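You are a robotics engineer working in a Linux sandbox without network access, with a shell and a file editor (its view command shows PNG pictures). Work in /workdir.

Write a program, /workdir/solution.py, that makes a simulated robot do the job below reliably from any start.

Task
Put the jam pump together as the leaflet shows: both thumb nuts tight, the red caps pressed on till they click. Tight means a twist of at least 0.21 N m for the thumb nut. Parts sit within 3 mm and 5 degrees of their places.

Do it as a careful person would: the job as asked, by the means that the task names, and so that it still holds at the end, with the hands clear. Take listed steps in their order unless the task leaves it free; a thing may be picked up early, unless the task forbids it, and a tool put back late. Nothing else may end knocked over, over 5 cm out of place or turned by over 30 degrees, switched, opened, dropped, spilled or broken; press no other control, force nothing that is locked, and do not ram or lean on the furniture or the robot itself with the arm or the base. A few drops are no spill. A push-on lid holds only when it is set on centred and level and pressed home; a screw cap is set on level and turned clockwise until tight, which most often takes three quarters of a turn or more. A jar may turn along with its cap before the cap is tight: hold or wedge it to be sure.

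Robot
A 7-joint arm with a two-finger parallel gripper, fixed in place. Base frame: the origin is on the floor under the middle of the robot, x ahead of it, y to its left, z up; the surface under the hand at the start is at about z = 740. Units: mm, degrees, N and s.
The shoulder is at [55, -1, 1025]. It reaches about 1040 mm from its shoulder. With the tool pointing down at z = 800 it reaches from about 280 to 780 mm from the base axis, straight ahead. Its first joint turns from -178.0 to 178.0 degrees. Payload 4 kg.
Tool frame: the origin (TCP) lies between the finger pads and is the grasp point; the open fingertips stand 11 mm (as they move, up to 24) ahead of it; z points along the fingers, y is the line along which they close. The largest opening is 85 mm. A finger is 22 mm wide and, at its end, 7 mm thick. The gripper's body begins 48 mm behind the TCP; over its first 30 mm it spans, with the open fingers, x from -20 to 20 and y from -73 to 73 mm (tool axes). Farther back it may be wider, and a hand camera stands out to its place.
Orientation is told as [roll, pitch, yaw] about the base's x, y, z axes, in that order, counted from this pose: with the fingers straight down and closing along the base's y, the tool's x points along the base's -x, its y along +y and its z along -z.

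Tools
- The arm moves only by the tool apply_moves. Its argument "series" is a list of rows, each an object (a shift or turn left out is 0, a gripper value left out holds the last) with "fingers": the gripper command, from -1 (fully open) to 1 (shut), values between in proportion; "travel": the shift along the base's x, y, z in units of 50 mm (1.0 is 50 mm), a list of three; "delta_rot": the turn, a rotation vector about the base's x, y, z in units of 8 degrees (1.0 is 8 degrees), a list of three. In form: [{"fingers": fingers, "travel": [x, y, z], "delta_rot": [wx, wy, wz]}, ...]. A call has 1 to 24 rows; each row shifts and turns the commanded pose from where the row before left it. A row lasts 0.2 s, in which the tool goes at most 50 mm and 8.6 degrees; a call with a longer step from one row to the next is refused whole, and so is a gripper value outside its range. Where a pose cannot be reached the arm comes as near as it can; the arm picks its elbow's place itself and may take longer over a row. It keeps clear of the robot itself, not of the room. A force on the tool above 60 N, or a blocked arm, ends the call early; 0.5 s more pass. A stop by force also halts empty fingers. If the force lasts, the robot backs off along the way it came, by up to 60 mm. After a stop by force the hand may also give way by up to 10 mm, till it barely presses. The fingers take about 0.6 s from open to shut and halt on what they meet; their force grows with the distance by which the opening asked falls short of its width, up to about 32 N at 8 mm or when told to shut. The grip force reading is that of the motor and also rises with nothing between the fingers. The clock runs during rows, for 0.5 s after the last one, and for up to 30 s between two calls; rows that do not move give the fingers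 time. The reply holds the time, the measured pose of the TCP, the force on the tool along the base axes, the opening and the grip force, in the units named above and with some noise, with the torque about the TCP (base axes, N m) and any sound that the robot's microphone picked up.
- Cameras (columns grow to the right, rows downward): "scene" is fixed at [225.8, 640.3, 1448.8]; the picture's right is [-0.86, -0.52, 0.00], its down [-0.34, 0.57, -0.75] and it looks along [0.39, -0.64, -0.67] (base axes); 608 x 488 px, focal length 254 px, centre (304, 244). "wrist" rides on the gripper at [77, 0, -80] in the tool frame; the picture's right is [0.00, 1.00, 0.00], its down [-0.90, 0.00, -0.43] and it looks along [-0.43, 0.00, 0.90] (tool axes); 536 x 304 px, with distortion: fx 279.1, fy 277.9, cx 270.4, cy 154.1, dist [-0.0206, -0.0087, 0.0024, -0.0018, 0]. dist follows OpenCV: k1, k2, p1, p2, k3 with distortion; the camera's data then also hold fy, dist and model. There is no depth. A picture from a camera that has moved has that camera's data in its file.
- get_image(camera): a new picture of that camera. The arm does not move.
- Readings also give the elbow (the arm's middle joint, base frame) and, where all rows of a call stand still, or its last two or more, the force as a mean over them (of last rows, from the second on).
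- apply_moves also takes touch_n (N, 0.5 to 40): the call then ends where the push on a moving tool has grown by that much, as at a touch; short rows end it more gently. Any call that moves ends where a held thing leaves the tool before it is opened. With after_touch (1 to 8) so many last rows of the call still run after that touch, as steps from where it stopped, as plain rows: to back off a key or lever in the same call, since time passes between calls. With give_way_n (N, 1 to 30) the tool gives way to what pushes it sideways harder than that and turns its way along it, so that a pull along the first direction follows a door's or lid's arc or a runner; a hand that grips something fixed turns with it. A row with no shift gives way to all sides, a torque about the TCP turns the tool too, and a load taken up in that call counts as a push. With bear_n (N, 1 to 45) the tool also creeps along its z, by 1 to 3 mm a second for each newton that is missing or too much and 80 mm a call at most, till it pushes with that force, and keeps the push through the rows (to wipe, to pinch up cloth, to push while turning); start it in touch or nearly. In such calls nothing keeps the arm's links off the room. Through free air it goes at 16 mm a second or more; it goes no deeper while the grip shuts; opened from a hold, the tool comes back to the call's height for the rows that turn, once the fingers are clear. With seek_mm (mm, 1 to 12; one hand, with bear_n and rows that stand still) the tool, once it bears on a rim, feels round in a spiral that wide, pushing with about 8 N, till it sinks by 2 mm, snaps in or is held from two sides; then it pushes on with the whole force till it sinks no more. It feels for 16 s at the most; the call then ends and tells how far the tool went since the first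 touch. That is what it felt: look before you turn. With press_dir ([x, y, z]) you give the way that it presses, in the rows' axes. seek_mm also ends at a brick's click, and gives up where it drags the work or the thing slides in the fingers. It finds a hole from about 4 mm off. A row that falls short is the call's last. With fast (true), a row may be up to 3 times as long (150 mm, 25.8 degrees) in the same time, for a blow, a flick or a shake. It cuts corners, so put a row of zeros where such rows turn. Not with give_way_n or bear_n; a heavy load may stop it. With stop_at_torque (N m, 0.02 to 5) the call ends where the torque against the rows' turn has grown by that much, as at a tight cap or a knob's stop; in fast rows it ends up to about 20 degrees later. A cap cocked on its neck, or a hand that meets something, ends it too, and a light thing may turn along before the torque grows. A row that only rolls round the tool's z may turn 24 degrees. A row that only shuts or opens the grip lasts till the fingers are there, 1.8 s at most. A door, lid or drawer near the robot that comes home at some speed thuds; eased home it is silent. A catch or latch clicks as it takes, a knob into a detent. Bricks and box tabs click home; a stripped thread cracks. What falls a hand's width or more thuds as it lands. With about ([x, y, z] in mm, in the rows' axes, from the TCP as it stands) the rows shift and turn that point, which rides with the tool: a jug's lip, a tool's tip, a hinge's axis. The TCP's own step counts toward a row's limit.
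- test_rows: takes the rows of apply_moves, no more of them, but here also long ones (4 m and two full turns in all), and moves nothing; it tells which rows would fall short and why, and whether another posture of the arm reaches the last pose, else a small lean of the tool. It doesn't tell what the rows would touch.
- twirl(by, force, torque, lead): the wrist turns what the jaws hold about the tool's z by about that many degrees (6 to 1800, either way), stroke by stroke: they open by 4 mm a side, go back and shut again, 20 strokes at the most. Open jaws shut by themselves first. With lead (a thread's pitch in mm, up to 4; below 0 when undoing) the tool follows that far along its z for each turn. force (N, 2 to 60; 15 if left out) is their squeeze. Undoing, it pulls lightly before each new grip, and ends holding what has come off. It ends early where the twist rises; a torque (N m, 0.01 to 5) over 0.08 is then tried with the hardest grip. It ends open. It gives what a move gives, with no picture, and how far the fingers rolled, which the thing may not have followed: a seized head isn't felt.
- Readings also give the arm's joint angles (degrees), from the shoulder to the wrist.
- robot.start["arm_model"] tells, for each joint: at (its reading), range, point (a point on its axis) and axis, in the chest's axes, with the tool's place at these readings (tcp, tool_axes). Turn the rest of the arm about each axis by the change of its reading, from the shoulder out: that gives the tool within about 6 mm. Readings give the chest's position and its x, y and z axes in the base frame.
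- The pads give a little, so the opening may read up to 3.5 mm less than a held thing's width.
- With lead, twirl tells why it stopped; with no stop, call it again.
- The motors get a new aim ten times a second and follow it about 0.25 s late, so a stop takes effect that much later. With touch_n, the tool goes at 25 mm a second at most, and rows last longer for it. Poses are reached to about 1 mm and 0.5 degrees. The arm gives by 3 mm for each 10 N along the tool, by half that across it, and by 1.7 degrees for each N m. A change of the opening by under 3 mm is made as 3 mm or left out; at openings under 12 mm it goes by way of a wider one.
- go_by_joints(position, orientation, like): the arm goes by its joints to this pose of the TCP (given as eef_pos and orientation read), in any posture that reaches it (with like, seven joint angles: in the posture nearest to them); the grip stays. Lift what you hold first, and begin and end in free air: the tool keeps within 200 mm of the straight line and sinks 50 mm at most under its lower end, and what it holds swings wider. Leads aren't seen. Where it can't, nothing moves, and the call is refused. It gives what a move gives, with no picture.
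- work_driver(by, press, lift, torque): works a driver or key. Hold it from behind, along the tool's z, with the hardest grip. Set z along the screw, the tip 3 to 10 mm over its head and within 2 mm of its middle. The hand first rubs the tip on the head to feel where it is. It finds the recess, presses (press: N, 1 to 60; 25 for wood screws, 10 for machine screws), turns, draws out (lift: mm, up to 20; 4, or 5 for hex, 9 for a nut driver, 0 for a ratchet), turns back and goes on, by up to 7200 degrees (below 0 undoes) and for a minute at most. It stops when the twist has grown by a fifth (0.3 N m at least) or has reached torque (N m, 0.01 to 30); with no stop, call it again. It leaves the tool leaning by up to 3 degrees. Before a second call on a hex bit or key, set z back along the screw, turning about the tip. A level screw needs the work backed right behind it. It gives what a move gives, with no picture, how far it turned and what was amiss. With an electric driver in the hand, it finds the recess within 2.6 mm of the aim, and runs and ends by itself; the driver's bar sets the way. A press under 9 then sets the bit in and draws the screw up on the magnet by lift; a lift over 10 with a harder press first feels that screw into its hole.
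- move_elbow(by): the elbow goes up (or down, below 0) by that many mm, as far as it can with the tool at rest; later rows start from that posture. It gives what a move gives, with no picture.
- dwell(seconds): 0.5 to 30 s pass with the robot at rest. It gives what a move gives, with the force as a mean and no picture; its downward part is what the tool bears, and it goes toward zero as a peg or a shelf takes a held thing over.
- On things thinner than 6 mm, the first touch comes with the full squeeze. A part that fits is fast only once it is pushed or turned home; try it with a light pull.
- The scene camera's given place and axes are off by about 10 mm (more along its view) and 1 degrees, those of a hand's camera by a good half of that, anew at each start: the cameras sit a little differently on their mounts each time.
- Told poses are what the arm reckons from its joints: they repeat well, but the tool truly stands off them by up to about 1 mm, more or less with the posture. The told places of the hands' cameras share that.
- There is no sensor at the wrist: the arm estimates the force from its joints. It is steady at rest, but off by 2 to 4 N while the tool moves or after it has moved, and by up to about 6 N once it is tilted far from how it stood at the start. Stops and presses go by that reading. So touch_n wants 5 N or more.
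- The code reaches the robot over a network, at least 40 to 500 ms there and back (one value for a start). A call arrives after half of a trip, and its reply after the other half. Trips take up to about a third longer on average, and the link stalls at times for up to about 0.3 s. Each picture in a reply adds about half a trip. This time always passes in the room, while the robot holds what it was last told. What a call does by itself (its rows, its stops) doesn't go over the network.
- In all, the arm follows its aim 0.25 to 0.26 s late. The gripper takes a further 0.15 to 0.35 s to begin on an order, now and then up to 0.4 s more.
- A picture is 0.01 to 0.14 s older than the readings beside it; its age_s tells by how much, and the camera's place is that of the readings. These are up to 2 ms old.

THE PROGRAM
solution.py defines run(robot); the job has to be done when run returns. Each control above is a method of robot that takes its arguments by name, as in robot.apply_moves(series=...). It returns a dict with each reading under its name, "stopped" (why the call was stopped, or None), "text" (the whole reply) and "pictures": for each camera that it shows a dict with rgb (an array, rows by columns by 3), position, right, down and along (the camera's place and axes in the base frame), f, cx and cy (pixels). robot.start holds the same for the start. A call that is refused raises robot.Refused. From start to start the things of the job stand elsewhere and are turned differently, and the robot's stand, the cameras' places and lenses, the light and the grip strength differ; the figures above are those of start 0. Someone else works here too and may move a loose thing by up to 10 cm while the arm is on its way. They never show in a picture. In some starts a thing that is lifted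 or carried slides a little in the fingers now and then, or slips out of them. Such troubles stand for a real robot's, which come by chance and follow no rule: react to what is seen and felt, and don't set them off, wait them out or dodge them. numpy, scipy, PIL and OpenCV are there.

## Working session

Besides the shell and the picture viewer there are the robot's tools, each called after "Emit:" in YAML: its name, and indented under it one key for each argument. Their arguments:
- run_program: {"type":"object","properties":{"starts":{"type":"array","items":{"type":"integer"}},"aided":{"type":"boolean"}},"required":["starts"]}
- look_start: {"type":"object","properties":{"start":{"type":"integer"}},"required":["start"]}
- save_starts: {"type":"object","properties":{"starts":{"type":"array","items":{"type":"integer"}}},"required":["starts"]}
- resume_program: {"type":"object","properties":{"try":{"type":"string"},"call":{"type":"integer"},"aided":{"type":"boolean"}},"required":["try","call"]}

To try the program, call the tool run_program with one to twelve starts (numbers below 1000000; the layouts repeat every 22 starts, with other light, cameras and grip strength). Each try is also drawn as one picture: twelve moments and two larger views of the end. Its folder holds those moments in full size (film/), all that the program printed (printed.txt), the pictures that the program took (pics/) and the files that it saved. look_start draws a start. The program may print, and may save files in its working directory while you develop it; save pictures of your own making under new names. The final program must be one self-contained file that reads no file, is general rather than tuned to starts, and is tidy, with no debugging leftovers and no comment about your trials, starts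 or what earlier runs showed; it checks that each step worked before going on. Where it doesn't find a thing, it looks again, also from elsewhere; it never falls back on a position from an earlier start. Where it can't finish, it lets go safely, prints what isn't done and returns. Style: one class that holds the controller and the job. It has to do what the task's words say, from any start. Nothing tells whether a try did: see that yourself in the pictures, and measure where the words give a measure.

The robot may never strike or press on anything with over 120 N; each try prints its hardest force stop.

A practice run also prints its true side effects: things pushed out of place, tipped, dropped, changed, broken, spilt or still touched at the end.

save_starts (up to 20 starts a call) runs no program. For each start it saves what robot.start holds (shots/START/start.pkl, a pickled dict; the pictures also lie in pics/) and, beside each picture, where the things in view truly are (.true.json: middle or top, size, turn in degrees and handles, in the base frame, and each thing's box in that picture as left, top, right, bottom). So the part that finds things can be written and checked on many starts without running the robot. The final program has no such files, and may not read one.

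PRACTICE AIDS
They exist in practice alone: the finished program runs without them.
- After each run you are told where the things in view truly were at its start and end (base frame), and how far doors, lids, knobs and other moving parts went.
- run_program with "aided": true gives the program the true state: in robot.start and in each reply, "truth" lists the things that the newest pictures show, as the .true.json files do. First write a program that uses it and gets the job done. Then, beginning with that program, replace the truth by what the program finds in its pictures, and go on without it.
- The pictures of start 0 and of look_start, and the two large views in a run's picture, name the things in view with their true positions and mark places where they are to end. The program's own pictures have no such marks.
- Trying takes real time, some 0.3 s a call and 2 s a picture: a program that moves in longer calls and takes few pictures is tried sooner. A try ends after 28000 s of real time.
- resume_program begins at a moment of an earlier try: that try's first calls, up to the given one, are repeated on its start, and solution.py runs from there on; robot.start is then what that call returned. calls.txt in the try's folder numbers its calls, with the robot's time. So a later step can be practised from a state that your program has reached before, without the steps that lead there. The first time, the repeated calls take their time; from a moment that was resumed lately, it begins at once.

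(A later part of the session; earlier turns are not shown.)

```bash
cd /workdir; cat src/50_survey.py
```

```text
    # ------------------------------------------------------------ looking

    def look(self):
        """Takes a picture with the hand camera."""
        picture = self.command("get_image", camera="wrist")["pictures"]["wrist"]
        self.tool = pose(self.tool[:3, 3], camera_pose(picture)[:3, :3] @ self.told_mount[:3, :3].T)
        view = new_view(picture, self.tool @ self.mount)
        self.balance = table_balance(view.rgb) if self.balance is None else self.balance
        view.rgb *= self.balance
        view.tool, view.fingers = self.tool, [new_thing("fingers", self.tool, finger_shape(self.gap))]
        return view

    def look_at(self, target, distance, side=0.0, lean=0.0):
        self.travel(self.viewpoint(np.asarray(target, float), distance, side, lean))
        return self.look()

    def find_station(self):
        """Finds the blue seat plate; its frame, with y away from the robot, tells where the kit is."""
        picture = self.robot.start["pictures"]["scene"]
        scene = new_view(picture, camera_pose(picture))
        scene.rgb *= table_balance(scene.rgb)
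        blue = sorted(patches(scene, colour_mask(scene, "blue"), self.table + 24, 5), key=lambda p: -p.area)
        arms = [p.middle - self.shoulder for p in blue if 30 < p.width < 110 and p.length < 300]
        hints = [heading(arm) for arm in arms if 350 < norm(arm[:2]) < 850][:1]
        for bearing in hints + [heading(self.tool[:3, 3] - self.shoulder), 0, -45, -90, 45, 90]:
            R = turn(Z, bearing) @ turn(Y, -30) @ turn(Z, 180) @ FINGERS_DOWN
            self.go_by_joints(pose(np.r_[self.shoulder[:2], self.table + 360] + turn(Z, bearing) @ X * 480, R))
            self.set_opening(0)
            self.balance = None
            view = self.look()
            for patch in patches(view, colour_mask(view, "blue"), self.table + 24):
                if 200 < patch.length < 260 and 42 < patch.width < 75:
                    R = turn(Z, patch.heading)
                    R = R if R[:, 1] @ (patch.middle - self.shoulder) > 0 else turn(Z, 180) @ R
                    self.station = pose(np.r_[patch.middle[:2], self.table], R)
                    return view
        raise RuntimeError("the pump kit was not found")

    def calibrate(self, things, views, reaches=(5, 5, 4, 3, 3, 2, 1.5), height_spread=2.0, pads=True):
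        """Fits the camera's mount, the table's height and the places of things on it to the pictures.
        Once the mount is roughly known, the shut pads in the pictures pin it down near the TCP.
        """
        spread = np.r_[6, 6, 6, np.radians((0.7, 0.7, 0.7)), height_spread, np.tile((20, 20, 0.2), len(things))]
        for reach in reaches:
            stiffness, pull = np.diag(spread ** -2.0), np.zeros(len(spread))
            for view in views:
                for i, thing in enumerate(things + [new_thing("shut pads", view.tool)] * pads):
                    points, offsets, weights, gains = match_edges(view, thing, self.things, reach)
                    J, own = np.zeros((len(points), len(spread))), gains @ view.T[:3, :3]
                    J[:, :6] = np.c_[-own, -np.cross(to_local(view.T, points), own)]
                    if i < len(things):
                        spins = np.cross(points - thing.T[:3, 3], gains)[:, 2]
                        J[:, 6], J[:, 7 + 3 * i:10 + 3 * i] = gains[:, 2], np.c_[gains[:, :2], spins]
                    stiffness, pull = stiffness + J.T @ (J * weights[:, None]), pull + J.T @ (weights * offsets)
            step = np.linalg.solve(stiffness, pull)
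            self.mount, self.table = self.mount @ nudged(np.eye(4), step[:6]), self.table + step[6]
            for thing, (x, y, spin) in zip(things, step[7:].reshape(-1, 3)):
                thing.T = nudged(thing.T, np.array([x, y, step[6], 0, 0, spin]))
            for view in views:
                view.T = view.tool @ self.mount

    def find_fixture(self, kind, views, near, reach, R=np.eye(3)):
        """Finds a thing that stands on the table about in line with the kit, within reach of a place in it."""
        evidences = [evidence(view, kind, self.things, self.table) for view in views]
        shifts, found = grid(reach, 5), []
        for spin in np.arange(-21, 22, 3):
            thing = new_thing(kind, self.station @ pose((*near, 0), turn(Z, spin) @ R))
            quality = support(thing, evidences, shifts, sharp=False)
            thing.T, thing.quality = shifted(thing.T, shifts[quality.argmax()]), quality.max()
            found.append(thing)
        thing = max(found, key=lambda t: t.quality)
        fit(thing, views, self.things, ON_LEVEL)
        self.things.append(thing)
        return thing

    def read_kit(self, views):
        seat = new_thing("seat plate", self.station @ pose(Z * 14))
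        self.things = [seat]
        self.calibrate([seat], views, (26, 18, 12, 8, 6, 4, 3, 2), pads=False)
        self.station = pose(np.r_[seat.T[:2, 3], self.table], seat.T[:3, :3])
        self.body = self.find_fixture("body", views[::2], (0, -100), 90)
        self.station = self.body.T @ pose(Y * 100)
        self.rack = self.find_fixture("rack", views[::2], (-250, -60), 130)
        self.calibrate([seat, self.rack, self.body], views)
        self.station = self.body.T @ pose(Y * 100)
        self.find_fixture("mat", views[:4], (250, -60), 130)
        self.find_fixture("rest", views[::2], (0, 45), 90)
        leaflet = self.find_fixture("leaflet", views, (0, 155), 110, turn(X, 64))
        self.things[-1:] = [new_thing("leaflet stand", leaflet.T), new_thing("next station", self.station)]

    def overview(self):
        """Pictures of the whole station from above."""
        self.opening, views = 0, []
        for across, away, tilt in OVERVIEWS:
            R = self.station[:3, :3] @ turn(Z, 90) @ turn(Y, -tilt) @ turn(Z, 180) @ FINGERS_DOWN
            self.travel(self.raised(pose(to_world(self.station, (across, away, 400)) - R @ self.mount[:3, 3], R), 0))
            views.append(self.look())
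        return views

    def feel(self, point, leeway=7.0):
        """Touches a surface with the shut fingers. Gives how far it lies above a point."""
        self.opening = 0
        self.travel(self.pointing_down_at(point + Z * leeway, 0))
        left = self.advance(-Z * (leeway + 7), push=5, mm=2)
        height = self.tool[2, 3] - fingertip(0) - point[2]
        self.back_off(20)
        if left < 1.5:
            raise RuntimeError("nothing is felt where it should be")
        return height

    def feel_height(self, views):
        """Touches the top of the pump body and calibrates the camera again with the height that was felt."""
        error = self.feel(to_world(self.body.T, (25, 0, 46)))
        if abs(error) < 4:
            self.table += error
            for thing in self.things:
                thing.T = shifted(thing.T, Z * error)
            self.calibrate([*self.of_kind("seat plate"), self.rack, self.body], views, (2, 1.5, 1.5), 1e-3)
            self.station = self.body.T @ pose(Y * 100)

    def survey(self):
        """Finds the kit, calibrates the camera on it and finds the loose parts."""
        views = [self.find_station()]
        self.things = [new_thing("leaflet", self.station @ pose(Y * 150, turn(X, 50))),
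                       new_thing("kit", self.station, [box(1000, 600, 0, 140)])]
        views += self.overview()
        for across, side, lean in ((-80, 180, 25), (0, 90, 15), (30, 0, 25)):
            target = to_world(self.station, (across, -30, 30))
            views.append(self.look_at(target, 295, heading(self.station[:3, 0]) + side, lean))
        self.read_kit(views)
        self.feel_height(views)
        self.find_parts(views)

    def relief(self, known):
        """A function that gives the height of the known things, or of the table, under shifted points."""
        top = SimpleNamespace(T=self.station @ pose(Z * 1e5, FINGERS_DOWN), f=np.full(2, 5e4),
                              c=np.array([320, 260]), size=np.array([640, 520]))
        rays, depth, _ = render(top, known, self.table)
        heights = top.T[2, 3] + rays[..., 2] * depth

        def under(points, shifts):
            cells = [np.round(project(top, at)).astype(int) @ (1, top.size[0]) for at in (points, points[0] + shifts)]
            return heights.take(cells[0] - cells[0][0] + cells[1][:, None], mode="clip")
        return under

    def search(self, kind, views, wanted, known, near=None, reach=None):
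        """Looks in the pictures for parts of a kind, everywhere or near a place. Gives the best ones first."""
        evidences = [evidence(view, kind, known, self.table) for view in views]
        under, span = self.relief(known), new_thing(kind, None).span
        if near is None:
            cues = np.vstack([e.cues for e in evidences])
            cues = cues[(np.abs(to_local(self.station, cues) - (0, -90, 0)) < (470, 340, 200)).all(1)]
            places = crowds(cues, 0.45 * span + 6, 6 + 2 * wanted if kind in COLOURS else int(4000 / span))
        else:
            places = [near]
        reach, found = reach or 0.35 * span + 14, []
        for stage, turns in enumerate(attitudes(kind)):
            pool = [g for place in places for g in guesses(kind, turns, place, reach, evidences, under)]
            floors = (self.table, self.table + BOARD) if stage < 2 else ()
            for _ in range(wanted + 2 if near is None else 1):
                if pool:
                    first = max(pool, key=lambda g: g.quality)
                    group = sorted((g for g in pool if overlap(g, first)), key=lambda g: -g.quality)
                    pool = [g for g in pool if not overlap(g, first)]
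                    found += [part for guess in group[:4] for part in refined(guess, evidences, known, floors)]
            found.sort(key=lambda part: -part.quality)
            found = [part for i, part in enumerate(found) if not any(overlap(part, other) for other in found[:i])]
            clear = [part for part in found if part.quality > CLEARLY[kind] + 0.1]
            if near is None and len(clear) >= wanted:
                break
            if near is None and stage == 1:
                places = [p for p in places if all(norm((p - middle_of(part))[:2]) > 0.7 * span for part in clear)][:6]
        return found

    def of_kind(self, kind):
        return [thing for thing in self.things if thing.kind == kind]

    def all_but(self, part):
        return [thing for thing in self.things if thing is not part]

    def find_parts(self, views):
        self.things += [new_thing("piston", self.rack.T @ pose((x, CUP_ROW, BOARD))) for x in CUPS]
        on_rest = to_world(self.of_kind("rest")[0].T, (0, 44, 19))
        self.things += self.search("clamp plate", views, 1, self.things, on_rest, 20)[:1]
        for kind, count in (("yoke bar", 1), ("check valve", 3), ("rod cap", 3), ("thumb nut", 2), ("cylinder", 3)):
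            for part in self.search(kind, views, count, self.things)[:count + 3]:
                if len(self.of_kind(kind)) < count and part.quality > 0:
                    self.things.append(part)
                    if part.quality < CLEARLY[kind] + 0.12 and not self.inspect(part):
                        self.things.pop()

    def look_closely(self, part, count=2):
        """Pictures of a part from sides that are far apart and from which little hides it.
        A lying cylinder mirrors the table with its flanks, so it is looked at from its ends.
        """
        place = middle_of(part)
        points = to_world(part.T, hull_of(part.kind))
        sides = heading(self.shoulder - place) + np.arange(0, 360, 30)
        lying = part.kind == "cylinder" and abs(part.T[2, 2]) < 0.6
        lean = 42 if lying else 28
        ways = np.array([turn(Z, side) @ turn(Y, lean) @ Z for side in sides])
        merit = np.array([unhidden(place + 200 * way, points, self.all_but(part)).mean() for way in ways])
        merit += 1.5 * lying * np.abs(ways @ part.T[:3, 2]) - np.abs(np.abs(wrap(sides - sides[0])) - 60) / 600
        views = []
        for _ in range(count):
            apart = np.abs(wrap(sides - heading((self.tool @ self.mount)[:3, 3] - place)))
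            best = np.argmax(merit + np.minimum(apart, 110) / 150 if len(views) == count - 1 else merit - apart / 1500)
            views.append(self.look_at(place, 150 + 0.55 * part.span, sides[best], lean))
        return views

    def inspect(self, part):
        """Looks at a part from close by and fits it anew. Tells whether it is there."""
        views, others = self.look_closely(part), self.all_but(part)
        evidences = [evidence(view, part.kind, others, self.table) for view in views]
        found = self.search(part.kind, views, 1, others, middle_of(part), 22)
        found += refined(part, evidences, others, (bottom_of(part),) if part.level else ())
        clear = [candidate for candidate in found if candidate.quality > CLEARLY[part.kind]]
        if clear:
            best = max(clear, key=lambda seen: seen.quality - 0.007 * norm(middle_of(seen) - middle_of(part)))
            part.T, part.level, part.quality = best.T, best.level, best.quality
        return bool(clear)

    def wider_looks(self, place):
        """Sets of pictures that show ever more: round a place, the whole station, and all of it from lower down."""
        self.opening = 0
        inward = heading(self.shoulder - place)
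        yield [self.look_at(np.r_[place[:2], self.table + 20], 330, inward + side, 20) for side in (-90, 0, 90)]
        yield self.overview()
        spots = [(u, v, 20) for v, way in ((-250, 1), (-90, -1), (70, 1)) for u in range(-300 * way, 301 * way, 150 * way)]
        yield [self.look_at(to_world(self.station, spot), 270, inward + 120 * i, 12) for i, spot in enumerate(spots)]

    def locate(self, kind):
        """A loose part of this kind, just seen from close by. Where one has gone, it is searched for."""
        loose = [part for part in self.of_kind(kind) if not part.fitted]
        place = middle_of(self.body)
        if loose:
            part = min(loose, key=lambda p: norm(middle_of(p) - self.tool[:3, 3]) + 300 * max(p.tries - 1, 0) * (not p.lost))
            if not part.lost and self.inspect(part):
                return part
            self.things, place = self.all_but(part), middle_of(part)
        for views in self.wider_looks(place):
            for part in self.search(kind, views, 1, self.things)[:3]:
                self.things.append(part)
                if part.quality > 0 and self.inspect(part):
                    return part
                self.things.pop()
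        raise LookupError(f"no {kind} can be found")
```

```bash
cd /workdir; cat src/60_handle.py
```

```text
    # ------------------------------------------------------------ planning a grasp

    def strain(self, poses, gap):
        """How awkward each tool pose is for the arm: infinite where it is out of reach or in the table."""
        flat, spheres = poses.reshape(-1, 4, 4), hand_spheres(gap)
        costs = np.full(len(flat), np.inf)
        usable = flat[:, 2, 2] < 0.1
        lowest = (flat[usable, 2, :3] @ spheres[:, :3].T - spheres[:, 3]).min(1) + flat[usable, 2, 3]
        usable[usable] = lowest > self.table + 1.2
        for shift in (np.eye(4), pose(-Z * 40)):
            if usable.any():
                usable[usable] = self.reachable(flat[usable] @ shift)
        if usable.any():
            q = np.abs(self.posture(flat[usable])[0])
            limits = np.maximum([35 - q[:, 3], q[:, 4] - 80, q[:, 5] - 105, 25 - q[:, 5], q[:, 6] - 135], 0).sum(0)
            costs[usable] = 0.04 * angle(flat[usable, :3, 2], -Z) + 0.08 * limits
        return costs.reshape(poses.shape[:-2])

    def crowding(self, poses, costs, part, opening, rise):
        """The costs of tool poses, raised by how near the hand gets to things as it comes, grips and rises."""
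        width, room = width_of(part.kind), np.where(np.isfinite(costs), 60.0, 0.0)
        for gap, back, up in ((width, 0, 0), (opening, 0, 0), (opening, 18, 0), (opening, 40, 0),
                              (width, 0, rise / 2), (width, 0, rise)):
            free = room > 0.7
            if free.any():
                moved = pose(Z * up) @ poses[free] @ pose(-Z * back)
                room[free] = np.minimum(room[free], self.hand_room(moved, gap, (part,))) * self.reachable(moved)
        return np.where(room > 0.7, costs + 0.6 * np.maximum(4.5 - room, 0) ** 2, np.inf)

    def plan(self, part, goals, drops, entry):
        """The best grasp that takes a part to one of the goals, or to one of the drops above it; None if none does."""
        (grips, taken, spans, costs), width = grips_of(part.kind), width_of(part.kind)
        costs = costs + np.random.default_rng(part.tries).random(len(costs)) * min(2 * part.tries, 6)
        ends, drops = np.vstack([pose(Z * drop) @ goals for drop in drops]), np.repeat(drops, len(goals))
        takes, leaves = part.T @ symmetries_of(part.kind) @ taken[:, None], ends @ grips[:, None]
        take_costs, leave_costs = self.strain(takes, width), self.strain(leaves, width) + 0.5 * (drops - drops.min())
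        bounds = costs + take_costs.min(1) + leave_costs.min(1)
        best, least = None, np.inf
        for i in np.argsort(bounds)[:600]:
            if bounds[i] >= least - 1:
                break
            leaving = self.crowding(leaves[i], leave_costs[i], part, width + 9, entry + 14)
            if costs[i] + take_costs[i].min() + leaving.min() >= least - 1:
                continue
            taking = self.crowding(takes[i], take_costs[i], part, spans[i] + 9, 25) + 0.2 * self.effort(takes[i])
            if spans[i] > width + 3:
                taking[self.part_room(part, pose(Z * 5) @ takes[i] @ inv(grips[i])) < 0] = np.inf
            a = taking.argmin()
            roll = self.posture(leaves[i])[0][:, 6] - self.posture(takes[i])[0][a, 6]
            b = (leaving + np.abs(roll) / 200).argmin()
            if costs[i] + taking[a] + leaving[b] < least:
                least = costs[i] + taking[a] + leaving[b]
                best = SimpleNamespace(grasp=takes[i, a], span=spans[i], grip=inv(grips[i]), drop=drops[b],
                                       goal=shifted(ends[b], -Z * drops[b]), cost=least)
        return best

    def free_spots(self, part):
        """Two places on the table, well within reach, that have room for a part and the hand."""
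        spots = to_world(self.station, list(product(range(-330, 391, 20), range(-310, -29, 20), [0])))
        room = self.clearance(spots + Z * 3, part.span / 2 + 25, (part,), table=False)
        costs = (0.03 * norm(spots - middle_of(part), axis=1) - room
                 + 0.2 * np.abs(norm((spots - self.shoulder)[:, :2], axis=1) - 480))
        first = spots[costs.argmin()]
        return first, spots[np.argmin(costs + 100 * (norm(spots - first, axis=1) < 120))]

    def plan_detour(self, part):
        """A grasp that sets a part on a free spot of the table, as nearly upright as one grasp allows."""
        spots = self.free_spots(part)
        for tilt in (0, 90, 180) if is_round(part) else (0,):
            goals = []
            for spot, way in product(spots, (90, -90) if tilt == 90 else (0,) if is_round(part) else (90, 45, 135)):
                there = new_thing(part.kind, pose(R=turn(Z, heading(spot - self.shoulder) + way) @ turn(Y, tilt)))
                there.T[:3, 3] = spot - np.r_[middle_of(there)[:2], bottom_of(there)]
                goals += list(there.T @ spins_of(part.kind)[::12 if tilt == 90 else 1])
            plan = self.plan(part, np.array(goals), (0,), 0)
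            if plan:
                return plan
        return None

    # ------------------------------------------------------------ handling

    def sighted(self, part):
        """Looks whether a part is still under the hand. Gives the small shift with which it shows from here."""
        shifts = grid(4, 0.5)
        quality = support(part, [evidence(self.look(), part.kind, self.all_but(part), self.table)], shifts)
        quality -= 0.03 * norm(shifts, axis=1)
        if quality.max() < 0.02 - 0.07 * part.tries:
            raise RuntimeError("the part is no longer where it was")
        return shifts[quality.argmax()]

    def pick(self, part, plan):
        width = width_of(part.kind)
        way_in = [plan.grasp @ pose(-Z * back) for back in (40, 18, 0)]
        self.opening = opening = max((min(plan.span + extra, WIDEST) for extra in (20, 14, 9)),
                                     key=lambda gap: min(self.hand_room(way_in, gap, (part,)).min(), 3))
        part.tries += 1
        self.travel(way_in[0])
        shift = self.sighted(part)
        if norm(shift) > 0.8:
            plan.grasp = shifted(plan.grasp, shift)
            self.move(shifted(self.aim, shift))
        if self.advance(plan.grasp[:3, 2] * 40) > 2.5:
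            self.back_off()
            raise RuntimeError("the fingers met something on their way in")
        self.settle(plan.grasp, Z * fingertip(width), mm=0.8)
        self.set_opening(0)
        if not width - 4 < self.gap < width + 2.5:
            self.set_opening(opening)
            self.back_off()
            raise RuntimeError("the fingers did not close on the part")
        pivot, closing = self.pad_point(), self.tool[:3, 1]
        part.T = pose(pivot, turn_between(plan.grasp[:3, 1], closing)) @ pose(-pivot) @ plan.grasp @ plan.grip
        part.grip = inv(self.tool) @ shifted(part.T, closing * (closing @ (pivot - part.T[:3, 3])))
        self.measure_grip(part, self.look(), along=2, down=0, swing=0 if part.level else 2)
        self.held = part
        self.advance(Z * 25, push=20)

    def pad_point(self):
        """About where the pads hold a part."""
        return to_world(self.tool, Z * (fingertip(self.gap) - 6))

    def measure_grip(self, part, view, along, down, swing):
        """Finds how a part sits between the pads, given about how far it may have slid and swung there."""
        closing, pivot, before = self.tool[:3, 1], self.pad_point(), self.tool @ part.grip
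        level = unit(np.cross(closing, Z))
        evidences = [evidence(view, part.kind, [], self.table)]
        slides = np.array(list(product(*(np.arange(-4 * mm, 4 * mm + 0.1, 0.5) for mm in (along, down)))))
        shifts, doubts = slides @ (level, Z), np.abs(slides) @ (0.02 / np.maximum((along, down), 0.1))
        found = []
        for degrees in np.arange(-4 * swing, 4 * swing + 0.1, 2):
            part.T = pose(pivot, turn(closing, degrees)) @ pose(-pivot) @ before
            quality = support(part, evidences, shifts, sharp=False) - doubts - 0.005 * abs(degrees)
            found.append((quality.max(), shifted(part.T, shifts[quality.argmax()])))
        part.T = max(found, key=lambda pair: pair[0])[1]
        ways = freedom((level * along / 4, closing * 0.3, Z * down / 4), (closing * swing * part.span / 500,))
        fit(part, [view], [], ways, (3, 2, 1.5), pivot)
        part.grip = inv(self.tool) @ part.T

    def carry(self, part, goal):
        """Takes the held part to a pose in free air and looks at how it is held there."""
        self.travel(goal @ inv(part.grip))
        view = self.look()
        self.measure_grip(part, view, along=0.5, down=3, swing=5)
        return view

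    def let_go(self):
        part, self.held = self.held, None
        part.T = self.tool @ part.grip
        self.set_opening(self.gap + 9)
        self.back_off()

    def set_down(self, part, goal):
        self.carry(part, shifted(goal, Z * 20))
        self.move(shifted(goal, Z * 8) @ inv(part.grip))
        self.move(shifted(self.aim, -Z * 9), mm=3, touch_n=6)
        self.let_go()
        part.level = False

    def move_aside(self, part):
        plan = self.plan_detour(part)
        if not plan:
            part.tries += 1
            raise RuntimeError("the part cannot be gripped where it is")
        self.pick(part, plan)
        self.set_down(part, plan.goal)
        part.tries -= 1

    def put_away(self):
        """Sets whatever the hand holds down on a free spot, turned as it is held."""
        part = self.held
        part.T = self.tool @ part.grip
        spot = self.free_spots(part)[0]
        part.T = pose(R=turn(Z, heading(spot - self.shoulder) - heading(self.tool[:3, 3] - self.shoulder))) @ part.T
        self.set_down(part, shifted(part.T, spot - np.r_[middle_of(part)[:2], bottom_of(part)]))
```

```bash
cd /workdir; cat src/70_job.py; cat dev/build.sh dev/j_full.py dev/ev.sh dev/sel.sh dev/ed.py
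```

```text
    # ------------------------------------------------------------ the job

    def insert(self, part, step, slot, plan):
        """Lines the held part up over its place and slides it in, trying a little to each side if it catches."""
        guide = min((thing for thing in self.of_kind(step.guide) if thing.fitted or thing is self.body),
                    key=lambda thing: norm(thing.T[:2, 3] - slot[:2, 3]))
        along = 0 if is_round(guide) else to_local(self.body.T, slot[:3, 3])[0]
        goal = plan.goal
        for offset in [0 * X] + [turn(Z, 130 * i) @ slot[:3, 0] * (1.3 + 0.25 * i) for i in range(6)]:
            view = self.carry(part, shifted(goal, Z * (step.entry + 14)))
            seen = new_thing(guide.kind, guide.T)
            fit(seen, [view], self.all_but(guide), freedom((0.3 * X, 0.3 * Y), (0.05 * Z,)), (2.5, 1.5, 1.5))
            goal = pose(np.r_[to_world(seen.T, X * along)[:2], goal[2, 3]], goal[:3, :3])
            above = shifted(goal, offset + Z * (step.entry + 4)) @ inv(part.grip)
            depth = step.entry + 4 - plan.drop
            if not self.reachable([above])[0] or self.hand_room([shifted(above, -Z * depth)], self.gap)[0] < -2.5:
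                raise RuntimeError("the part has shifted too far in the fingers")
            self.settle(above, part.grip[:3, 3], degrees=2 if is_round(part) else 0.25)
            start = self.aim
            left = self.advance(-Z * depth)
            if 1.8 < left < depth - 10:
                left = self.advance(-Z * left, push=16)
            if left < 1.8:
                self.let_go()
                part.T = pose(np.r_[goal[:2, 3], slot[2, 3] + THREAD * (part.kind == "thumb nut")], slot[:3, :3])
                part.level, part.tries = True, 0
                return
            self.move(start, mm=15)
        raise RuntimeError("the part does not go in")

    def screw(self, nut, degrees):
        """Turns a nut down its stud by so many degrees. Tells whether it got tight before that, which
        three strokes in a row have to show, since the arm's estimate of the twist is rough.
        """
        width, stroke = width_of(nut.kind), degrees / np.ceil(degrees / 280)
        grasp = pose(nut.T[:3, 3] + Z * (8 + fingertip(width)), FINGERS_DOWN)
        grasp = grasp @ pose(R=turn(Z, self.posture(grasp[None])[0][0, 6] - stroke / 2))
        self.opening = width + 11
        self.travel(shifted(grasp, Z * 30))
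        self.settle(shifted(grasp, Z * 16))
        if self.advance(-Z * 16) > 2.5:
            self.back_off()
            raise RuntimeError("the fingers do not get round the nut")
        rolled = refusals = 0
        while degrees > 5 and refusals < 3 or 0 < refusals < 3:
            self.roll(-rolled)
            self.set_opening(0)
            twist = float(np.clip(0.012 * self.reply["gripper_force"], TIGHT + 0.05, 2 * TIGHT))
            rolled = self.roll(60 if refusals else min(stroke, degrees), PITCH, 8 if refusals else 20, stop_at_torque=twist)
            refusals = refusals + 1 if self.reply["stopped"] else 0
            degrees -= rolled
            nut.T = shifted(nut.T, -Z * rolled * PITCH / 360)
            self.set_opening(width + 11)
        self.back_off()
        return refusals == 3

    def run_down(self, nut, slot):
        """Turns a nut until it is felt to stand just over the clamp plate."""
        for _ in range(4):
            height = self.feel(to_world(slot, Z * nut.height), THREAD + 4)
            nut.T[2, 3] = slot[2, 3] + height
            if -3 < height < 1.4:
                return
            if height > 0:
                self.screw(nut, (min(height, THREAD) - 0.8) / PITCH * 360)
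        raise RuntimeError("the nut does not run down its stud")

    def tighten_nuts(self):
        """Tightens the nuts in turn, since one alone would lever the clamp plate up. Tells whether both are tight."""
        nuts = sorted(self.of_kind("thumb nut"), key=lambda nut: norm(nut.T[:3, 3] - self.tool[:3, 3]))
        tight = []
        while len(tight) < 8 and tight[-3:] != [True] * 3:
            nut = nuts[len(tight) % 2]
            nut.T[2, 3] = top_of(self.of_kind("clamp plate")[0]) + 0.5
            tight.append(self.screw(nut, 270 if tight else 150))
        return all(tight[-3:])

    def press(self, cap):
        """Presses on a cap with the shut fingers until it clicks."""
        self.opening = 0
        above = self.pointing_down_at(to_world(cap.T, Z * (cap.height + 8)), 0)
        self.travel(shifted(above, Z * 15))
        self.settle(above)
        self.advance(-Z * 12, push=6, mm=4)
        for _ in range(8):
            self.move(shifted(self.aim, -Z * 2), rest=2)
            if self.clicked or self.force[2] > 36:
                break
        self.back_off(50)
        if not self.clicked:
            raise RuntimeError("the cap did not click")

    def sits_at(self, part, slot):
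        """Whether a part, as last seen, is in its place; a nut may be anywhere on its thread."""
        tilt = angle(part.T[:3, 2], Z)
        tilt = min(tilt, 180 - tilt) if len(part.shape) == 1 else tilt
        miss = middle_of(part) - to_world(slot, Z * part.height / 2)
        miss[2] -= np.clip(miss[2], 0, THREAD * (part.kind == "thumb nut"))
        return norm(miss) < 3 and tilt < 1.5 + 220 / part.span

    def check(self, part, slot):
        """Looks whether a part that was just fitted is in its place."""
        views, others = [self.look(), *self.look_closely(part, 1)], self.all_but(part)
        evidences = [evidence(view, part.kind, others, self.table) for view in views]
        best = max(refined(part, evidences, others, (bottom_of(part),)), key=lambda candidate: candidate.quality)
        part.quality = best.quality
        if best.quality < 0.5 * CLEARLY[part.kind] or not self.sits_at(best, slot):
            raise RuntimeError("the part is not seen in its place")
        part.T = best.T

    def clear_round_pump(self):
        """Moves parts that stand right by the body to free spots, before the growing pump shuts them in."""
        for kind in ("thumb nut", "yoke bar", "rod cap"):
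            for part in self.of_kind(kind):
                self.things.append(new_thing("pump", self.body.T, [box(230, 56, 0, 150), box(130, 28, 0, 180)]))
                shut_in = norm(middle_of(part) - self.body.T[:3, 3]) < 170 and not self.plan_detour(part)
                self.things.pop()
                try:
                    if shut_in and not self.held and self.inspect(part):
                        self.move_aside(part)
                except RuntimeError as trouble:
                    print(f"{kind}: {trouble}")

    def attempt(self, step, slot):
        """Takes a part one move nearer to its place. Tells whether it is there now."""
        part = self.locate(step.kind)
        if not self.sits_at(part, slot):
            plan = self.plan(part, slot @ spins_of(step.kind), step.drops, step.entry)
            if not plan:
                self.move_aside(part)
                return False
            self.pick(part, plan)
            self.insert(part, step, slot, plan)
        self.check(part, slot)
        if step.kind == "thumb nut":
            self.run_down(part, slot)
        if step.kind == "rod cap" and not self.clicked:
            self.press(part)
        part.fitted = True
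        return True

    def persist(self, kind, action):
        """Repeats an action until it tells that it is done."""
        for _ in range(12):
            try:
                if self.held:
                    self.put_away()
                self.straighten_arm()
                if action():
                    return
            except RuntimeError as trouble:
                print(f"{kind}: {trouble}")
        raise RuntimeError(f"a {kind} could not be fitted")

    def withdraw(self):
        """Lets go of anything that is held and takes the hand well away from the pump."""
        try:
            if self.held:
                self.put_away()
            self.travel(self.raised(self.aim, self.table + 330))
        except RuntimeError as trouble:
            print(f"The hand could not withdraw: {trouble}")

    def run(self):
        undone = [(step, x) for step in STEPS for x in step.places]
        try:
            self.survey()
            self.clear_round_pump()
            while undone:
                (step, x), self.clicked = undone[0], False
                self.persist(step.kind, lambda: self.attempt(step, self.body.T @ pose((x, 0, step.z))))
                if step.kind == "thumb nut" and x == step.places[-1]:
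                    self.persist(step.kind, self.tighten_nuts)
                undone.pop(0)
        except (RuntimeError, LookupError) as trouble:
            print(f"Stopped: {trouble}. Not done: {', '.join(step.kind for step, _ in undone)}.")
        else:
            print("The jam pump is together, the nuts are tight and the caps have clicked.")
        self.withdraw()


def run(robot):
    JamPumpJob(robot).run()
#!/bin/bash
cd /workdir
if [ -z "$1" ]; then cat src/*.py > solution.py; else cat src/*.py dev/harness.py dev/$1.py > solution.py; fi
python3 -m py_compile solution.py && wc -l solution.py
def fmt(t): return f"{t.kind[:7]} {middle_of(t)} ax{angle(t.T[:3,2],Z):.1f} h{heading(t.T[:3,0]):.1f} q{t.quality:.2f}{'L' if t.level else 'f'}"
class Job(Dev):
    MAXCALLS=1300; MAXSIM=2000; MAXREAL=2500
    truth=None
    def look(s):
        v=super().look(); return v
    def command(s,c,**k):
        r=super().command(c,**k)
        if c=='get_image': s.truth=r.get('truth')
        return r
    def tr(s,p):
        L=[t for t in s.truth or [] if t['name']==p.kind]
        if not L: return ''
        t=min(L,key=lambda t:norm(t['centre']-middle_of(p))); return f" ERR {middle_of(p)-t['centre']} tilt {t['tilt']} yaw {t['yaw']}"
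    def survey(s):
        super().survey(); s.log('SURVEY table',s.table,'mount',(inv(s.told_mount)@s.mount)[:3,3])
        for t in s.things: s.log('  T',fmt(t))
    def inspect(s,p):
        r=super().inspect(p); s.log('INSPECT',r,fmt(p),s.tr(p)); return r
    def search(s,kind,*a,**k):
        r=super().search(kind,*a,**k); s.log('  search',' | '.join(fmt(p) for p in r[:4])); return r
    def plan(s,p,*a):
        t=time.time(); r=super().plan(p,*a)
        s.log('PLAN',p.kind,f'{time.time()-t:.0f}s',r and f'cost {r.cost:.1f} grip {r.grip[:3,3]} pitch {rotvec(FINGERS_DOWN@r.grip[:3,:3].T)[1]:.0f} drop {r.drop} span {r.span:.0f} q {s.posture(r.grasp[None])[0][0].round()}'); return r
    def sighted(s,p):
        try: r=super().sighted(p)
        except RuntimeError: s.log('SEEN no',s.tr(p)); raise
        s.log('SEEN',r,s.tr(p)); return r
    def feel(s,*a):
        r=super().feel(*a); s.log('FEEL',round(r,2)); return r
    def measure_grip(s,p,v,**k):
        g=p.grip.copy(); super().measure_grip(p,v,**k)
        s.log('GRIP',k['down'],'d',p.grip[:3,3]-g[:3,3],'rot',rotvec(p.grip[:3,:3]@g[:3,:3].T),'q',support(p,[evidence(v,p.kind,[],s.table)]),s.tr(p))
    def advance(s,sh,**k):
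        r=super().advance(sh,**k)
        if r>1.5: s.log('LEFT',round(r,1),'of',round(norm(sh),1))
        return r
    def check(s,p,slot):
        try: super().check(p,slot)
        finally: s.log('CHECK',fmt(p),to_local(slot,p.T[:3,3]),s.tr(p))
    def attempt(s,step,slot):
        s.log('ATTEMPT',step.kind)
        try: return super().attempt(step,slot)
        except RuntimeError as e: s.log('TROUBLE',e); raise
#!/bin/bash
# ev.sh run [pattern]
grep -v '\]   \. \|\]   T \|  search' /workdir/runs/$1/log.txt | grep -E "${2:-.}" | sed 's/  */ /g; s/\[ /[/g' | cut -c1-${3:-150}
#!/bin/bash
# sel.sh run from to
awk -v a=$2 -v b=$3 '/^\[/{n=substr($1,2)+0} {if(n>=a&&n<=b) print}' /workdir/runs/$1/log.txt | grep -v ' pic$' | sed "s/q3.*q7 [-0-9.]*//; s/'stops so far[^N]*N',\? \?//; s/{}//" | cut -c1-${4:-260}; echo
def sub(f,a,b,n=1):
    f='/workdir/src/'+f if '/' not in f else f
    s=open(f).read(); assert s.count(a)>=1,(f,a); assert n==0 or s.count(a)==n,(f,a,s.count(a)); open(f,'w').write(s.replace(a,b))
def redef(f,name,new):
    import re
    f='/workdir/src/'+f; s=open(f).read(); m=re.search(r'^( *)def '+name+r'\(',s,re.M); ind=m[1]
    e=re.search(r'\n\n+(?= {0,%d}\S)'%len(ind),s[m.start():]); end=m.start()+e.start() if e else len(s.rstrip('\n'))
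    if new.strip(): s=s[:m.start()]+new.strip('\n')+s[end:]
    else: s=s[:m.start()]+s[end:].lstrip('\n')
    open(f,'w').write(s)
```

```bash
cd /workdir; sed -n 285,330p src/30_image.py; sed -n 1,12p src/40_motion.py; cat dev/harness.py; cat dev/off.py; cat /tmp/t8.py; cat dev/j_nut2.py
```

```text
            break
        near = norm(points[:, :2] - points[3 * counts.argmax(), :2], axis=1) < radius
        middles.append(points[near].mean(0))
        points = points[~near]
    return middles


def overlap(part, other):
    """Whether two fits of the same kind are so close that they must be one part."""
    return distance_to(part.shape, to_local(part.T, np.r_[middle_of(other)[:2], middle_of(part)[2]])) < 6


def nearest(evidences, place, reach=20):
    """The few pictures that show a place best."""
    points = place + grid(reach, 0.7 * reach)
    showing = [e for e in evidences if in_sight(e.view, points, e.view.fingers).mean() > 0.4]
    return sorted(showing, key=lambda e: norm(e.view.T[:3, 3] - place))[:4]


def guesses(kind, turns, place, reach, evidences, under):
    """For each turn: where, within reach of a place, a part that rests on the relief is borne out best."""
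    evidences = nearest(evidences, place, reach)
    shifts = grid(reach, norm(evidences[0].view.T[:3, 3] - place) / 90) if evidences else None
    for R in turns if evidences else ():
        part = new_thing(kind, pose(R=R))
        part.T[:3, 3] = place - middle_of(part)
        hull = to_world(part.T, hull_of(kind))
        hull = hull[hull[:, 2] < place[2] + part.height / 4]
        hull -= 2.5 * unit((hull - place) * (1, 1, 0))
        resting = shifts + (under(hull, shifts) - hull[:, 2]).max(1, keepdims=True) * Z
        quality = support(part, evidences, resting, sharp=False)
        part.T, part.quality = shifted(part.T, resting[quality.argmax()]), quality.max()
        yield part


def refined(guess, evidences, known, floors):
    """A guess fitted freely, and fitted as resting level on each floor, which gets the benefit of the doubt."""
    evidences = nearest(evidences, middle_of(guess))
    bottom = bottom_of(guess)
    lifts = {0} | {round(floor - bottom, 1) for floor in floors if abs(floor - bottom) < 10} if floors else set()
    for lift in (None, *lifts):
        part = new_thing(guess.kind, shifted(guess.T, Z * (lift or 0)))
        part.level = lift is not None
        fit(part, [e.view for e in evidences], known, ON_LEVEL if part.level else FREE)
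        part.quality = support(part, evidences)[0] + 0.06 * part.level
        yield part


class JamPumpJob:
    """The controller and the job. A RuntimeError stands for a step that did not work."""

    def __init__(self, robot):
        self.robot = robot
        self.note(robot.start)
        self.aim = self.tool.copy()
        self.opening = WIDEST
        model = robot.start["arm_model"]
        points = np.array(model["point"]) + robot.start["chest position"]


# ======== dev harness
import pickle, time, signal, os, traceback
np.set_printoptions(suppress=True, precision=2, linewidth=200)
import copyreg; copyreg.pickle(Prism, lambda p:(tuple,(tuple(p),)))
class Watchdog(BaseException): pass
class Dev(JamPumpJob):
    MAXCALLS=1500; MAXSIM=2200; MAXREAL=2400; VERB=False
    def __init__(s,robot):
        s.ncall=0; s.npic=0; s.t0=time.time(); s.sim0=robot.start['t']; s.treal={}
        s.logf=open('log.txt','w')
        super().__init__(robot)
        pickle.dump(robot.start,open('start.pkl','wb'))
    def log(s,*a):
        print(f'[{s.ncall} {s.reply["t"]:.0f}s p{s.npic}]',*a,file=s.logf,flush=True)
    def command(s,control,**k):
        s.ncall+=1
        if s.ncall>s.MAXCALLS or s.reply['t']-s.sim0>s.MAXSIM or time.time()-s.t0>s.MAXREAL: raise Watchdog()
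        t=time.time(); r=super().command(control,**k); s.treal[control]=s.treal.get(control,0)+time.time()-t
        if control=='get_image':
            P=r['pictures'][k['camera']]
            pickle.dump(dict(P,p=s.tool[:3,3].copy(),R=s.tool[:3,:3].copy(),gap=s.gap,truth=r.get('truth'),call=s.ncall,reply={a:b for a,b in s.reply.items() if a not in('pictures','truth')},
               state={a:b for a,b in vars(s).items() if a in('things','held','station','body','rack','mount','told_mount','table','balance','aim','opening')}),open(f'p{s.npic:03d}.pkl','wb')); s.npic+=1
            s.log('  . pic')
        else:
            ex={a:b for a,b in r.items() if a not in('t','eef_pos','orientation','force','ft_torque','finger_gap','gripper_force','stopped','text','pictures','truth','elbow','chest position','chest axes','arm_model','joint angles','mean force',"joints allow a turn about the tool's z of")}
            s.log('  .',control[:5],len(k.get('series',[])),{a:b for a,b in k.items() if a not in('series','position','orientation','like')} or '',r['eef_pos'],r['orientation'],'F',s.force,'T',r['ft_torque'],'gap',r['finger_gap'],r['gripper_force'],'q3',r['joint angles'][2],'q7',r['joint angles'][6],str(ex).replace("the force on the tool changed by as much as was asked; the commanded pose now lies on the row's line, as far along as the tool got",'TOUCH') if ex else '')
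        return r
def alarm(*a): raise Watchdog()
def run(robot):
    job=Job(robot)
    try:
        signal.signal(signal.SIGALRM,alarm); signal.alarm(job.MAXREAL+30)
    except Exception as e: print('no alarm',e)
    try: job.run()
    except Watchdog: print('WATCHDOG')
    except Exception: job.log(traceback.format_exc()); print(traceback.format_exc()[-150:])
    print('real',round(time.time()-job.t0),'cpu',round(time.process_time()),'pics',job.npic,{a:round(b) for a,b in job.treal.items()},time.strftime('%H:%M:%S',time.gmtime(job.t0)))
# offline helpers: load saved pictures into a job without robot
import glob,pickle,sys,time,re
exec(''.join(open(f).read() for f in sorted(glob.glob('/workdir/src/*.py'))))
np.set_printoptions(suppress=True,precision=2,linewidth=200)
class NoRobot:
    class Refused(Exception): pass
def rundir(n): return glob.glob(f'/workdir/runs/00[89]_start{n}')[0] if isinstance(n,int) else '/workdir/runs/'+n
def job_for(n):
    r=NoRobot(); r.start=pickle.load(open(rundir(n)+'/start.pkl','rb')); j=JamPumpJob(r); j.dir=rundir(n); return j
def getview(j,i,state=False):
    d=pickle.load(open(f'{j.dir}/p{i:03d}.pkl','rb'))
    if state:
        for k,v in d['state'].items(): setattr(j,k,v)
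        for t in j.things: t.shape=[Prism(*p) for p in t.shape]; vars(t).update({**vars(new_thing("mat",None)),**vars(t)})
    j.robot.get_image=lambda camera:dict(pictures=dict(wrist=d)); j.note(d['reply']); v=j.look(); v.truth=d['truth']; return v
def overlay(v,things,sc=2,step=3,col=(255,0,255),crop=None):
    im=cv2.resize(np.clip(v.rgb,0,255).astype(np.uint8)[:,:,::-1],None,fx=sc,fy=sc,interpolation=cv2.INTER_CUBIC).copy()
    for th in things:
        P,px,_,_=own_edges(v,th,step*norm(v.T[:3,3]-middle_of(th))/280)
        for p in px[in_sight(v,P,v.fingers+[o for o in things if o is not th])]: cv2.circle(im,tuple(int(round(x)) for x in (p+.5)*sc-.5),1 if sc>1.9 else 0,col,-1)
    if crop is not None:
        c=(project(v,crop[0])*sc).astype(int); im=cv2.getRectSubPix(im,(crop[1],crop[1]),(float(c[0]),float(c[1])))
    return im
def mont(ims,cols,out='/tmp/a.png'):
    ims=list(ims)
    while len(ims)%cols: ims.append(ims[0]*0)
    cv2.imwrite(out,np.vstack([np.hstack(ims[i:i+cols]) for i in range(0,len(ims),cols)]))
def label(im,t): cv2.putText(im,str(t),(3,14),0,0.5,(0,255,255),1); return im
TRUE={}
for l in open('/workdir/dev/list.txt'):
    if l.startswith('=='): cur=TRUE.setdefault(int(l.split()[1]),[])
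    else:
        m=re.match(r'\s+([a-z ]+) (\[.*?\]) (\[.*?\]) (\S+) (\S+)',l)
        if m: cur.append((m[1],np.array(eval(m[2])),float(m[4]),float(m[5])))
def kit(n):
    j=job_for(n)
    for k,v in pickle.load(open('/tmp/kit.pkl','rb'))[n].items(): setattr(j,k,v)
    for t in j.things: t.shape=[Prism(*p) for p in t.shape]; vars(t).update({**vars(new_thing("mat",None)),**vars(t)})
    return j,[getview(j,i) for i in range(9)]
TRUE=pickle.load(open('/workdir/dev/true.pkl','rb'))
def others(j,V):
    j.things+=j.search('clamp plate',V,1,list(j.things),to_world([t for t in j.things if t.kind=='rest'][0].T,(0,44,19)),20)[:1]
    j.things+=[new_thing('piston',j.rack.T@pose((x,66,6))) for x in CUPS]
    for kind,cnt in (('yoke bar',1),('check valve',3),('rod cap',3),('thumb nut',2)): j.things+=j.search(kind,V,cnt,list(j.things))[:cnt]
def full(n):
    j,V=kit(n); j.things=pickle.load(open(f'/tmp/things{n}.pkl','rb'))
    for t in j.things: t.shape=[Prism(*p) for p in t.shape]; vars(t).update({**vars(new_thing("mat",None)),**vars(t)})
    j.body=j.of_kind('body')[0]; return j,V
def fences(j):
    L=j.of_kind('leaflet')
    if L: j.things=[t for t in j.things if t.kind not in('leaflet','next station')]+[new_thing("leaflet stand", L[0].T), new_thing("next station", j.station)]
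def events(run,pat):
    for l in open(rundir(run)+'/log.txt'):
        m=re.match(r'\[\d+ \d+s p(\d+)\] '+pat+r'.*?\[(.*?)\]',l)
        if m: yield int(m[1]),np.array(m[2].split(),float),l
exec(open('/workdir/dev/off.py').read())
for n in eval(sys.argv[1]):
    j,V=kit(n); j.things=pickle.load(open(f'/tmp/things{n}.pkl','rb'))
    for t in j.things: t.shape=[Prism(*p) for p in t.shape]; vars(t).update({**vars(new_thing("mat",None)),**vars(t)})
    j.body=j.of_kind('body')[0]; print('==',n,end=' '); T0=time.time()
    j.things.append(new_thing("next station", j.station, [box(400, 300, 0, 300, -680, 260),box(400, 90, 0, 55, -670, 95)]))
    for step in STEPS:
        for x,part in zip(step.places,j.of_kind(step.kind)):
            slot=j.body.T@pose((x,0,step.z)); t=time.time()
            p=j.plan(part,slot@spins_of(step.kind),step.drops,step.entry); tag=''
            if not p: p=j.plan_detour(part); tag='DET'
            r=norm((middle_of(part)-j.shoulder)[:2])
            if not p: print(f'[{step.kind} NONE r{r:.0f} {time.time()-t:.0f}s]',end=' ')
            elif p.cost>9 or tag or time.time()-t>5:
                b=rotvec(FINGERS_DOWN@p.grip[:3,:3])[1]
                print(f'[{step.kind[:5]} {tag} r{r:.0f} tilt{angle(part.T[:3,2],Z):.0f} c{p.cost:.0f} b{b:.0f} d{p.drop} sp{p.span:.0f} q{j.posture(p.grasp[None])[0][0,3:].round()} {time.time()-t:.0f}s]',end=' ')
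            part.T=slot; part.fitted=True
    print(f'{time.time()-T0:.0f}s')
def fmt(t): return f"{t.kind[:7]} {middle_of(t)} ax{angle(t.T[:3,2],Z):.1f} h{heading(t.T[:3,0]):.1f} q{t.quality:.2f}{'L' if t.level else 'f'}"
class Job(Dev):
    MAXCALLS=1300; MAXSIM=2000; MAXREAL=2500
    truth=None
    def look(s):
        v=super().look(); return v
    def command(s,c,**k):
        r=super().command(c,**k)
        if c=='get_image': s.truth=r.get('truth')
        return r
    def tr(s,p):
        L=[t for t in s.truth or [] if t['name']==p.kind]
        if not L: return ''
        t=min(L,key=lambda t:norm(t['centre']-middle_of(p))); return f" ERR {middle_of(p)-t['centre']} tilt {t['tilt']} yaw {t['yaw']}"
    def survey(s):
        super().survey(); s.log('SURVEY table',s.table,'mount',(inv(s.told_mount)@s.mount)[:3,3])
        for t in s.things: s.log('  T',fmt(t))
    def inspect(s,p):
        r=super().inspect(p); s.log('INSPECT',r,fmt(p),s.tr(p)); return r
    def search(s,kind,*a,**k):
        r=super().search(kind,*a,**k); s.log('  search',' | '.join(fmt(p) for p in r[:4])); return r
    def plan(s,p,*a):
        t=time.time(); r=super().plan(p,*a)
        s.log('PLAN',p.kind,f'{time.time()-t:.0f}s',r and f'cost {r.cost:.1f} grip {r.grip[:3,3]} pitch {rotvec(FINGERS_DOWN@r.grip[:3,:3].T)[1]:.0f} drop {r.drop} span {r.span:.0f} q {s.posture(r.grasp[None])[0][0].round()}'); return r
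    def sighted(s,p):
        try: r=super().sighted(p)
        except RuntimeError: s.log('SEEN no',s.tr(p)); raise
        s.log('SEEN',r,s.tr(p)); return r
    def feel(s,*a):
        r=super().feel(*a); s.log('FEEL',round(r,2)); return r
    def measure_grip(s,p,v,**k):
        g=p.grip.copy(); super().measure_grip(p,v,**k)
        s.log('GRIP',k['down'],'d',p.grip[:3,3]-g[:3,3],'rot',rotvec(p.grip[:3,:3]@g[:3,:3].T),'q',support(p,[evidence(v,p.kind,[],s.table)]),s.tr(p))
    def advance(s,sh,**k):
        r=super().advance(sh,**k)
        if r>1.5: s.log('LEFT',round(r,1),'of',round(norm(sh),1))
        return r
    def check(s,p,slot):
        try: super().check(p,slot)
        finally: s.log('CHECK',fmt(p),to_local(slot,p.T[:3,3]),s.tr(p))
    def attempt(s,step,slot):
        s.log('ATTEMPT',step.kind)
        try: return super().attempt(step,slot)
        except RuntimeError as e: s.log('TROUBLE',e); raise

Full=Job
class Job(Full):
    MAXREAL=1300
    def run(s):
        s.survey()
        step=STEPS[5]; slot=s.body.T@pose((98,0,126))
        def put():
            part=s.locate('thumb nut'); plan=s.plan(part,slot@spins_of(step.kind),step.drops,step.entry); s.pick(part,plan); s.insert(part,step,slot,plan); s.nut=part; return True
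        s.persist('thumb nut',put); nut=s.nut
        def N():
            r=s.command('get_image',camera='wrist'); return [(t['centre'][2],t['yaw'],t['tilt']) for t in r['truth'] if t['name']=='thumb nut' and t['centre'][2]>800]
        top=to_world(slot,Z*20)
        s.feel(top,11); s.log('N',N())
        s.reach_round(nut,280)
        for k in range(5):
            s.set_opening(0); g=s.roll(280,PITCH,stop_at_torque=0.35); F=s.reply['gripper_force']; s.set_opening(40); s.roll(-g); s.log('N',round(g),F,N())
        s.back_off(); h=s.feel(top,11); nut.T=shifted(slot,Z*h)
        s.reach_round(nut,120)
        def stroke(lim,by,pace):
            s.set_opening(0); g=s.roll(by,PITCH,pace,stop_at_torque=lim); T=[s.reply['ft_torque'][2]]
            s.set_opening(40); T+=[s.reply['ft_torque'][2]]; s.roll(-g); s.log('N',lim,pace,round(g),T,N())
        for lim,pace in ((0.15,6),(0.2,6),(0.2,12),(0.2,23),(0.25,12),(0.25,23)): stroke(lim,120,pace)
        s.roll(-80)
        for k in range(3): stroke(0.3,280,12)
        s.roll(80)
        for lim in (0.2,0.2,0.25,0.25,0.3,0.3,0.35,0.4,0.5): stroke(lim,50,6)
        for k in range(2):
            s.set_opening(0); T=[]
            for i in range(4): s.command('dwell',seconds=0.5); T.append(s.reply['ft_torque'][2])
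            s.roll(8,0,2); T.append('|'); T.append(s.reply['ft_torque'][2])
            for i in range(4): s.command('dwell',seconds=0.5); T.append(s.reply['ft_torque'][2])
            s.set_opening(40); T.append('|')
            for i in range(4): s.command('dwell',seconds=0.5); T.append(s.reply['ft_torque'][2])
            s.log('N static',T)
        s.back_off(); s.feel(top,11)
```

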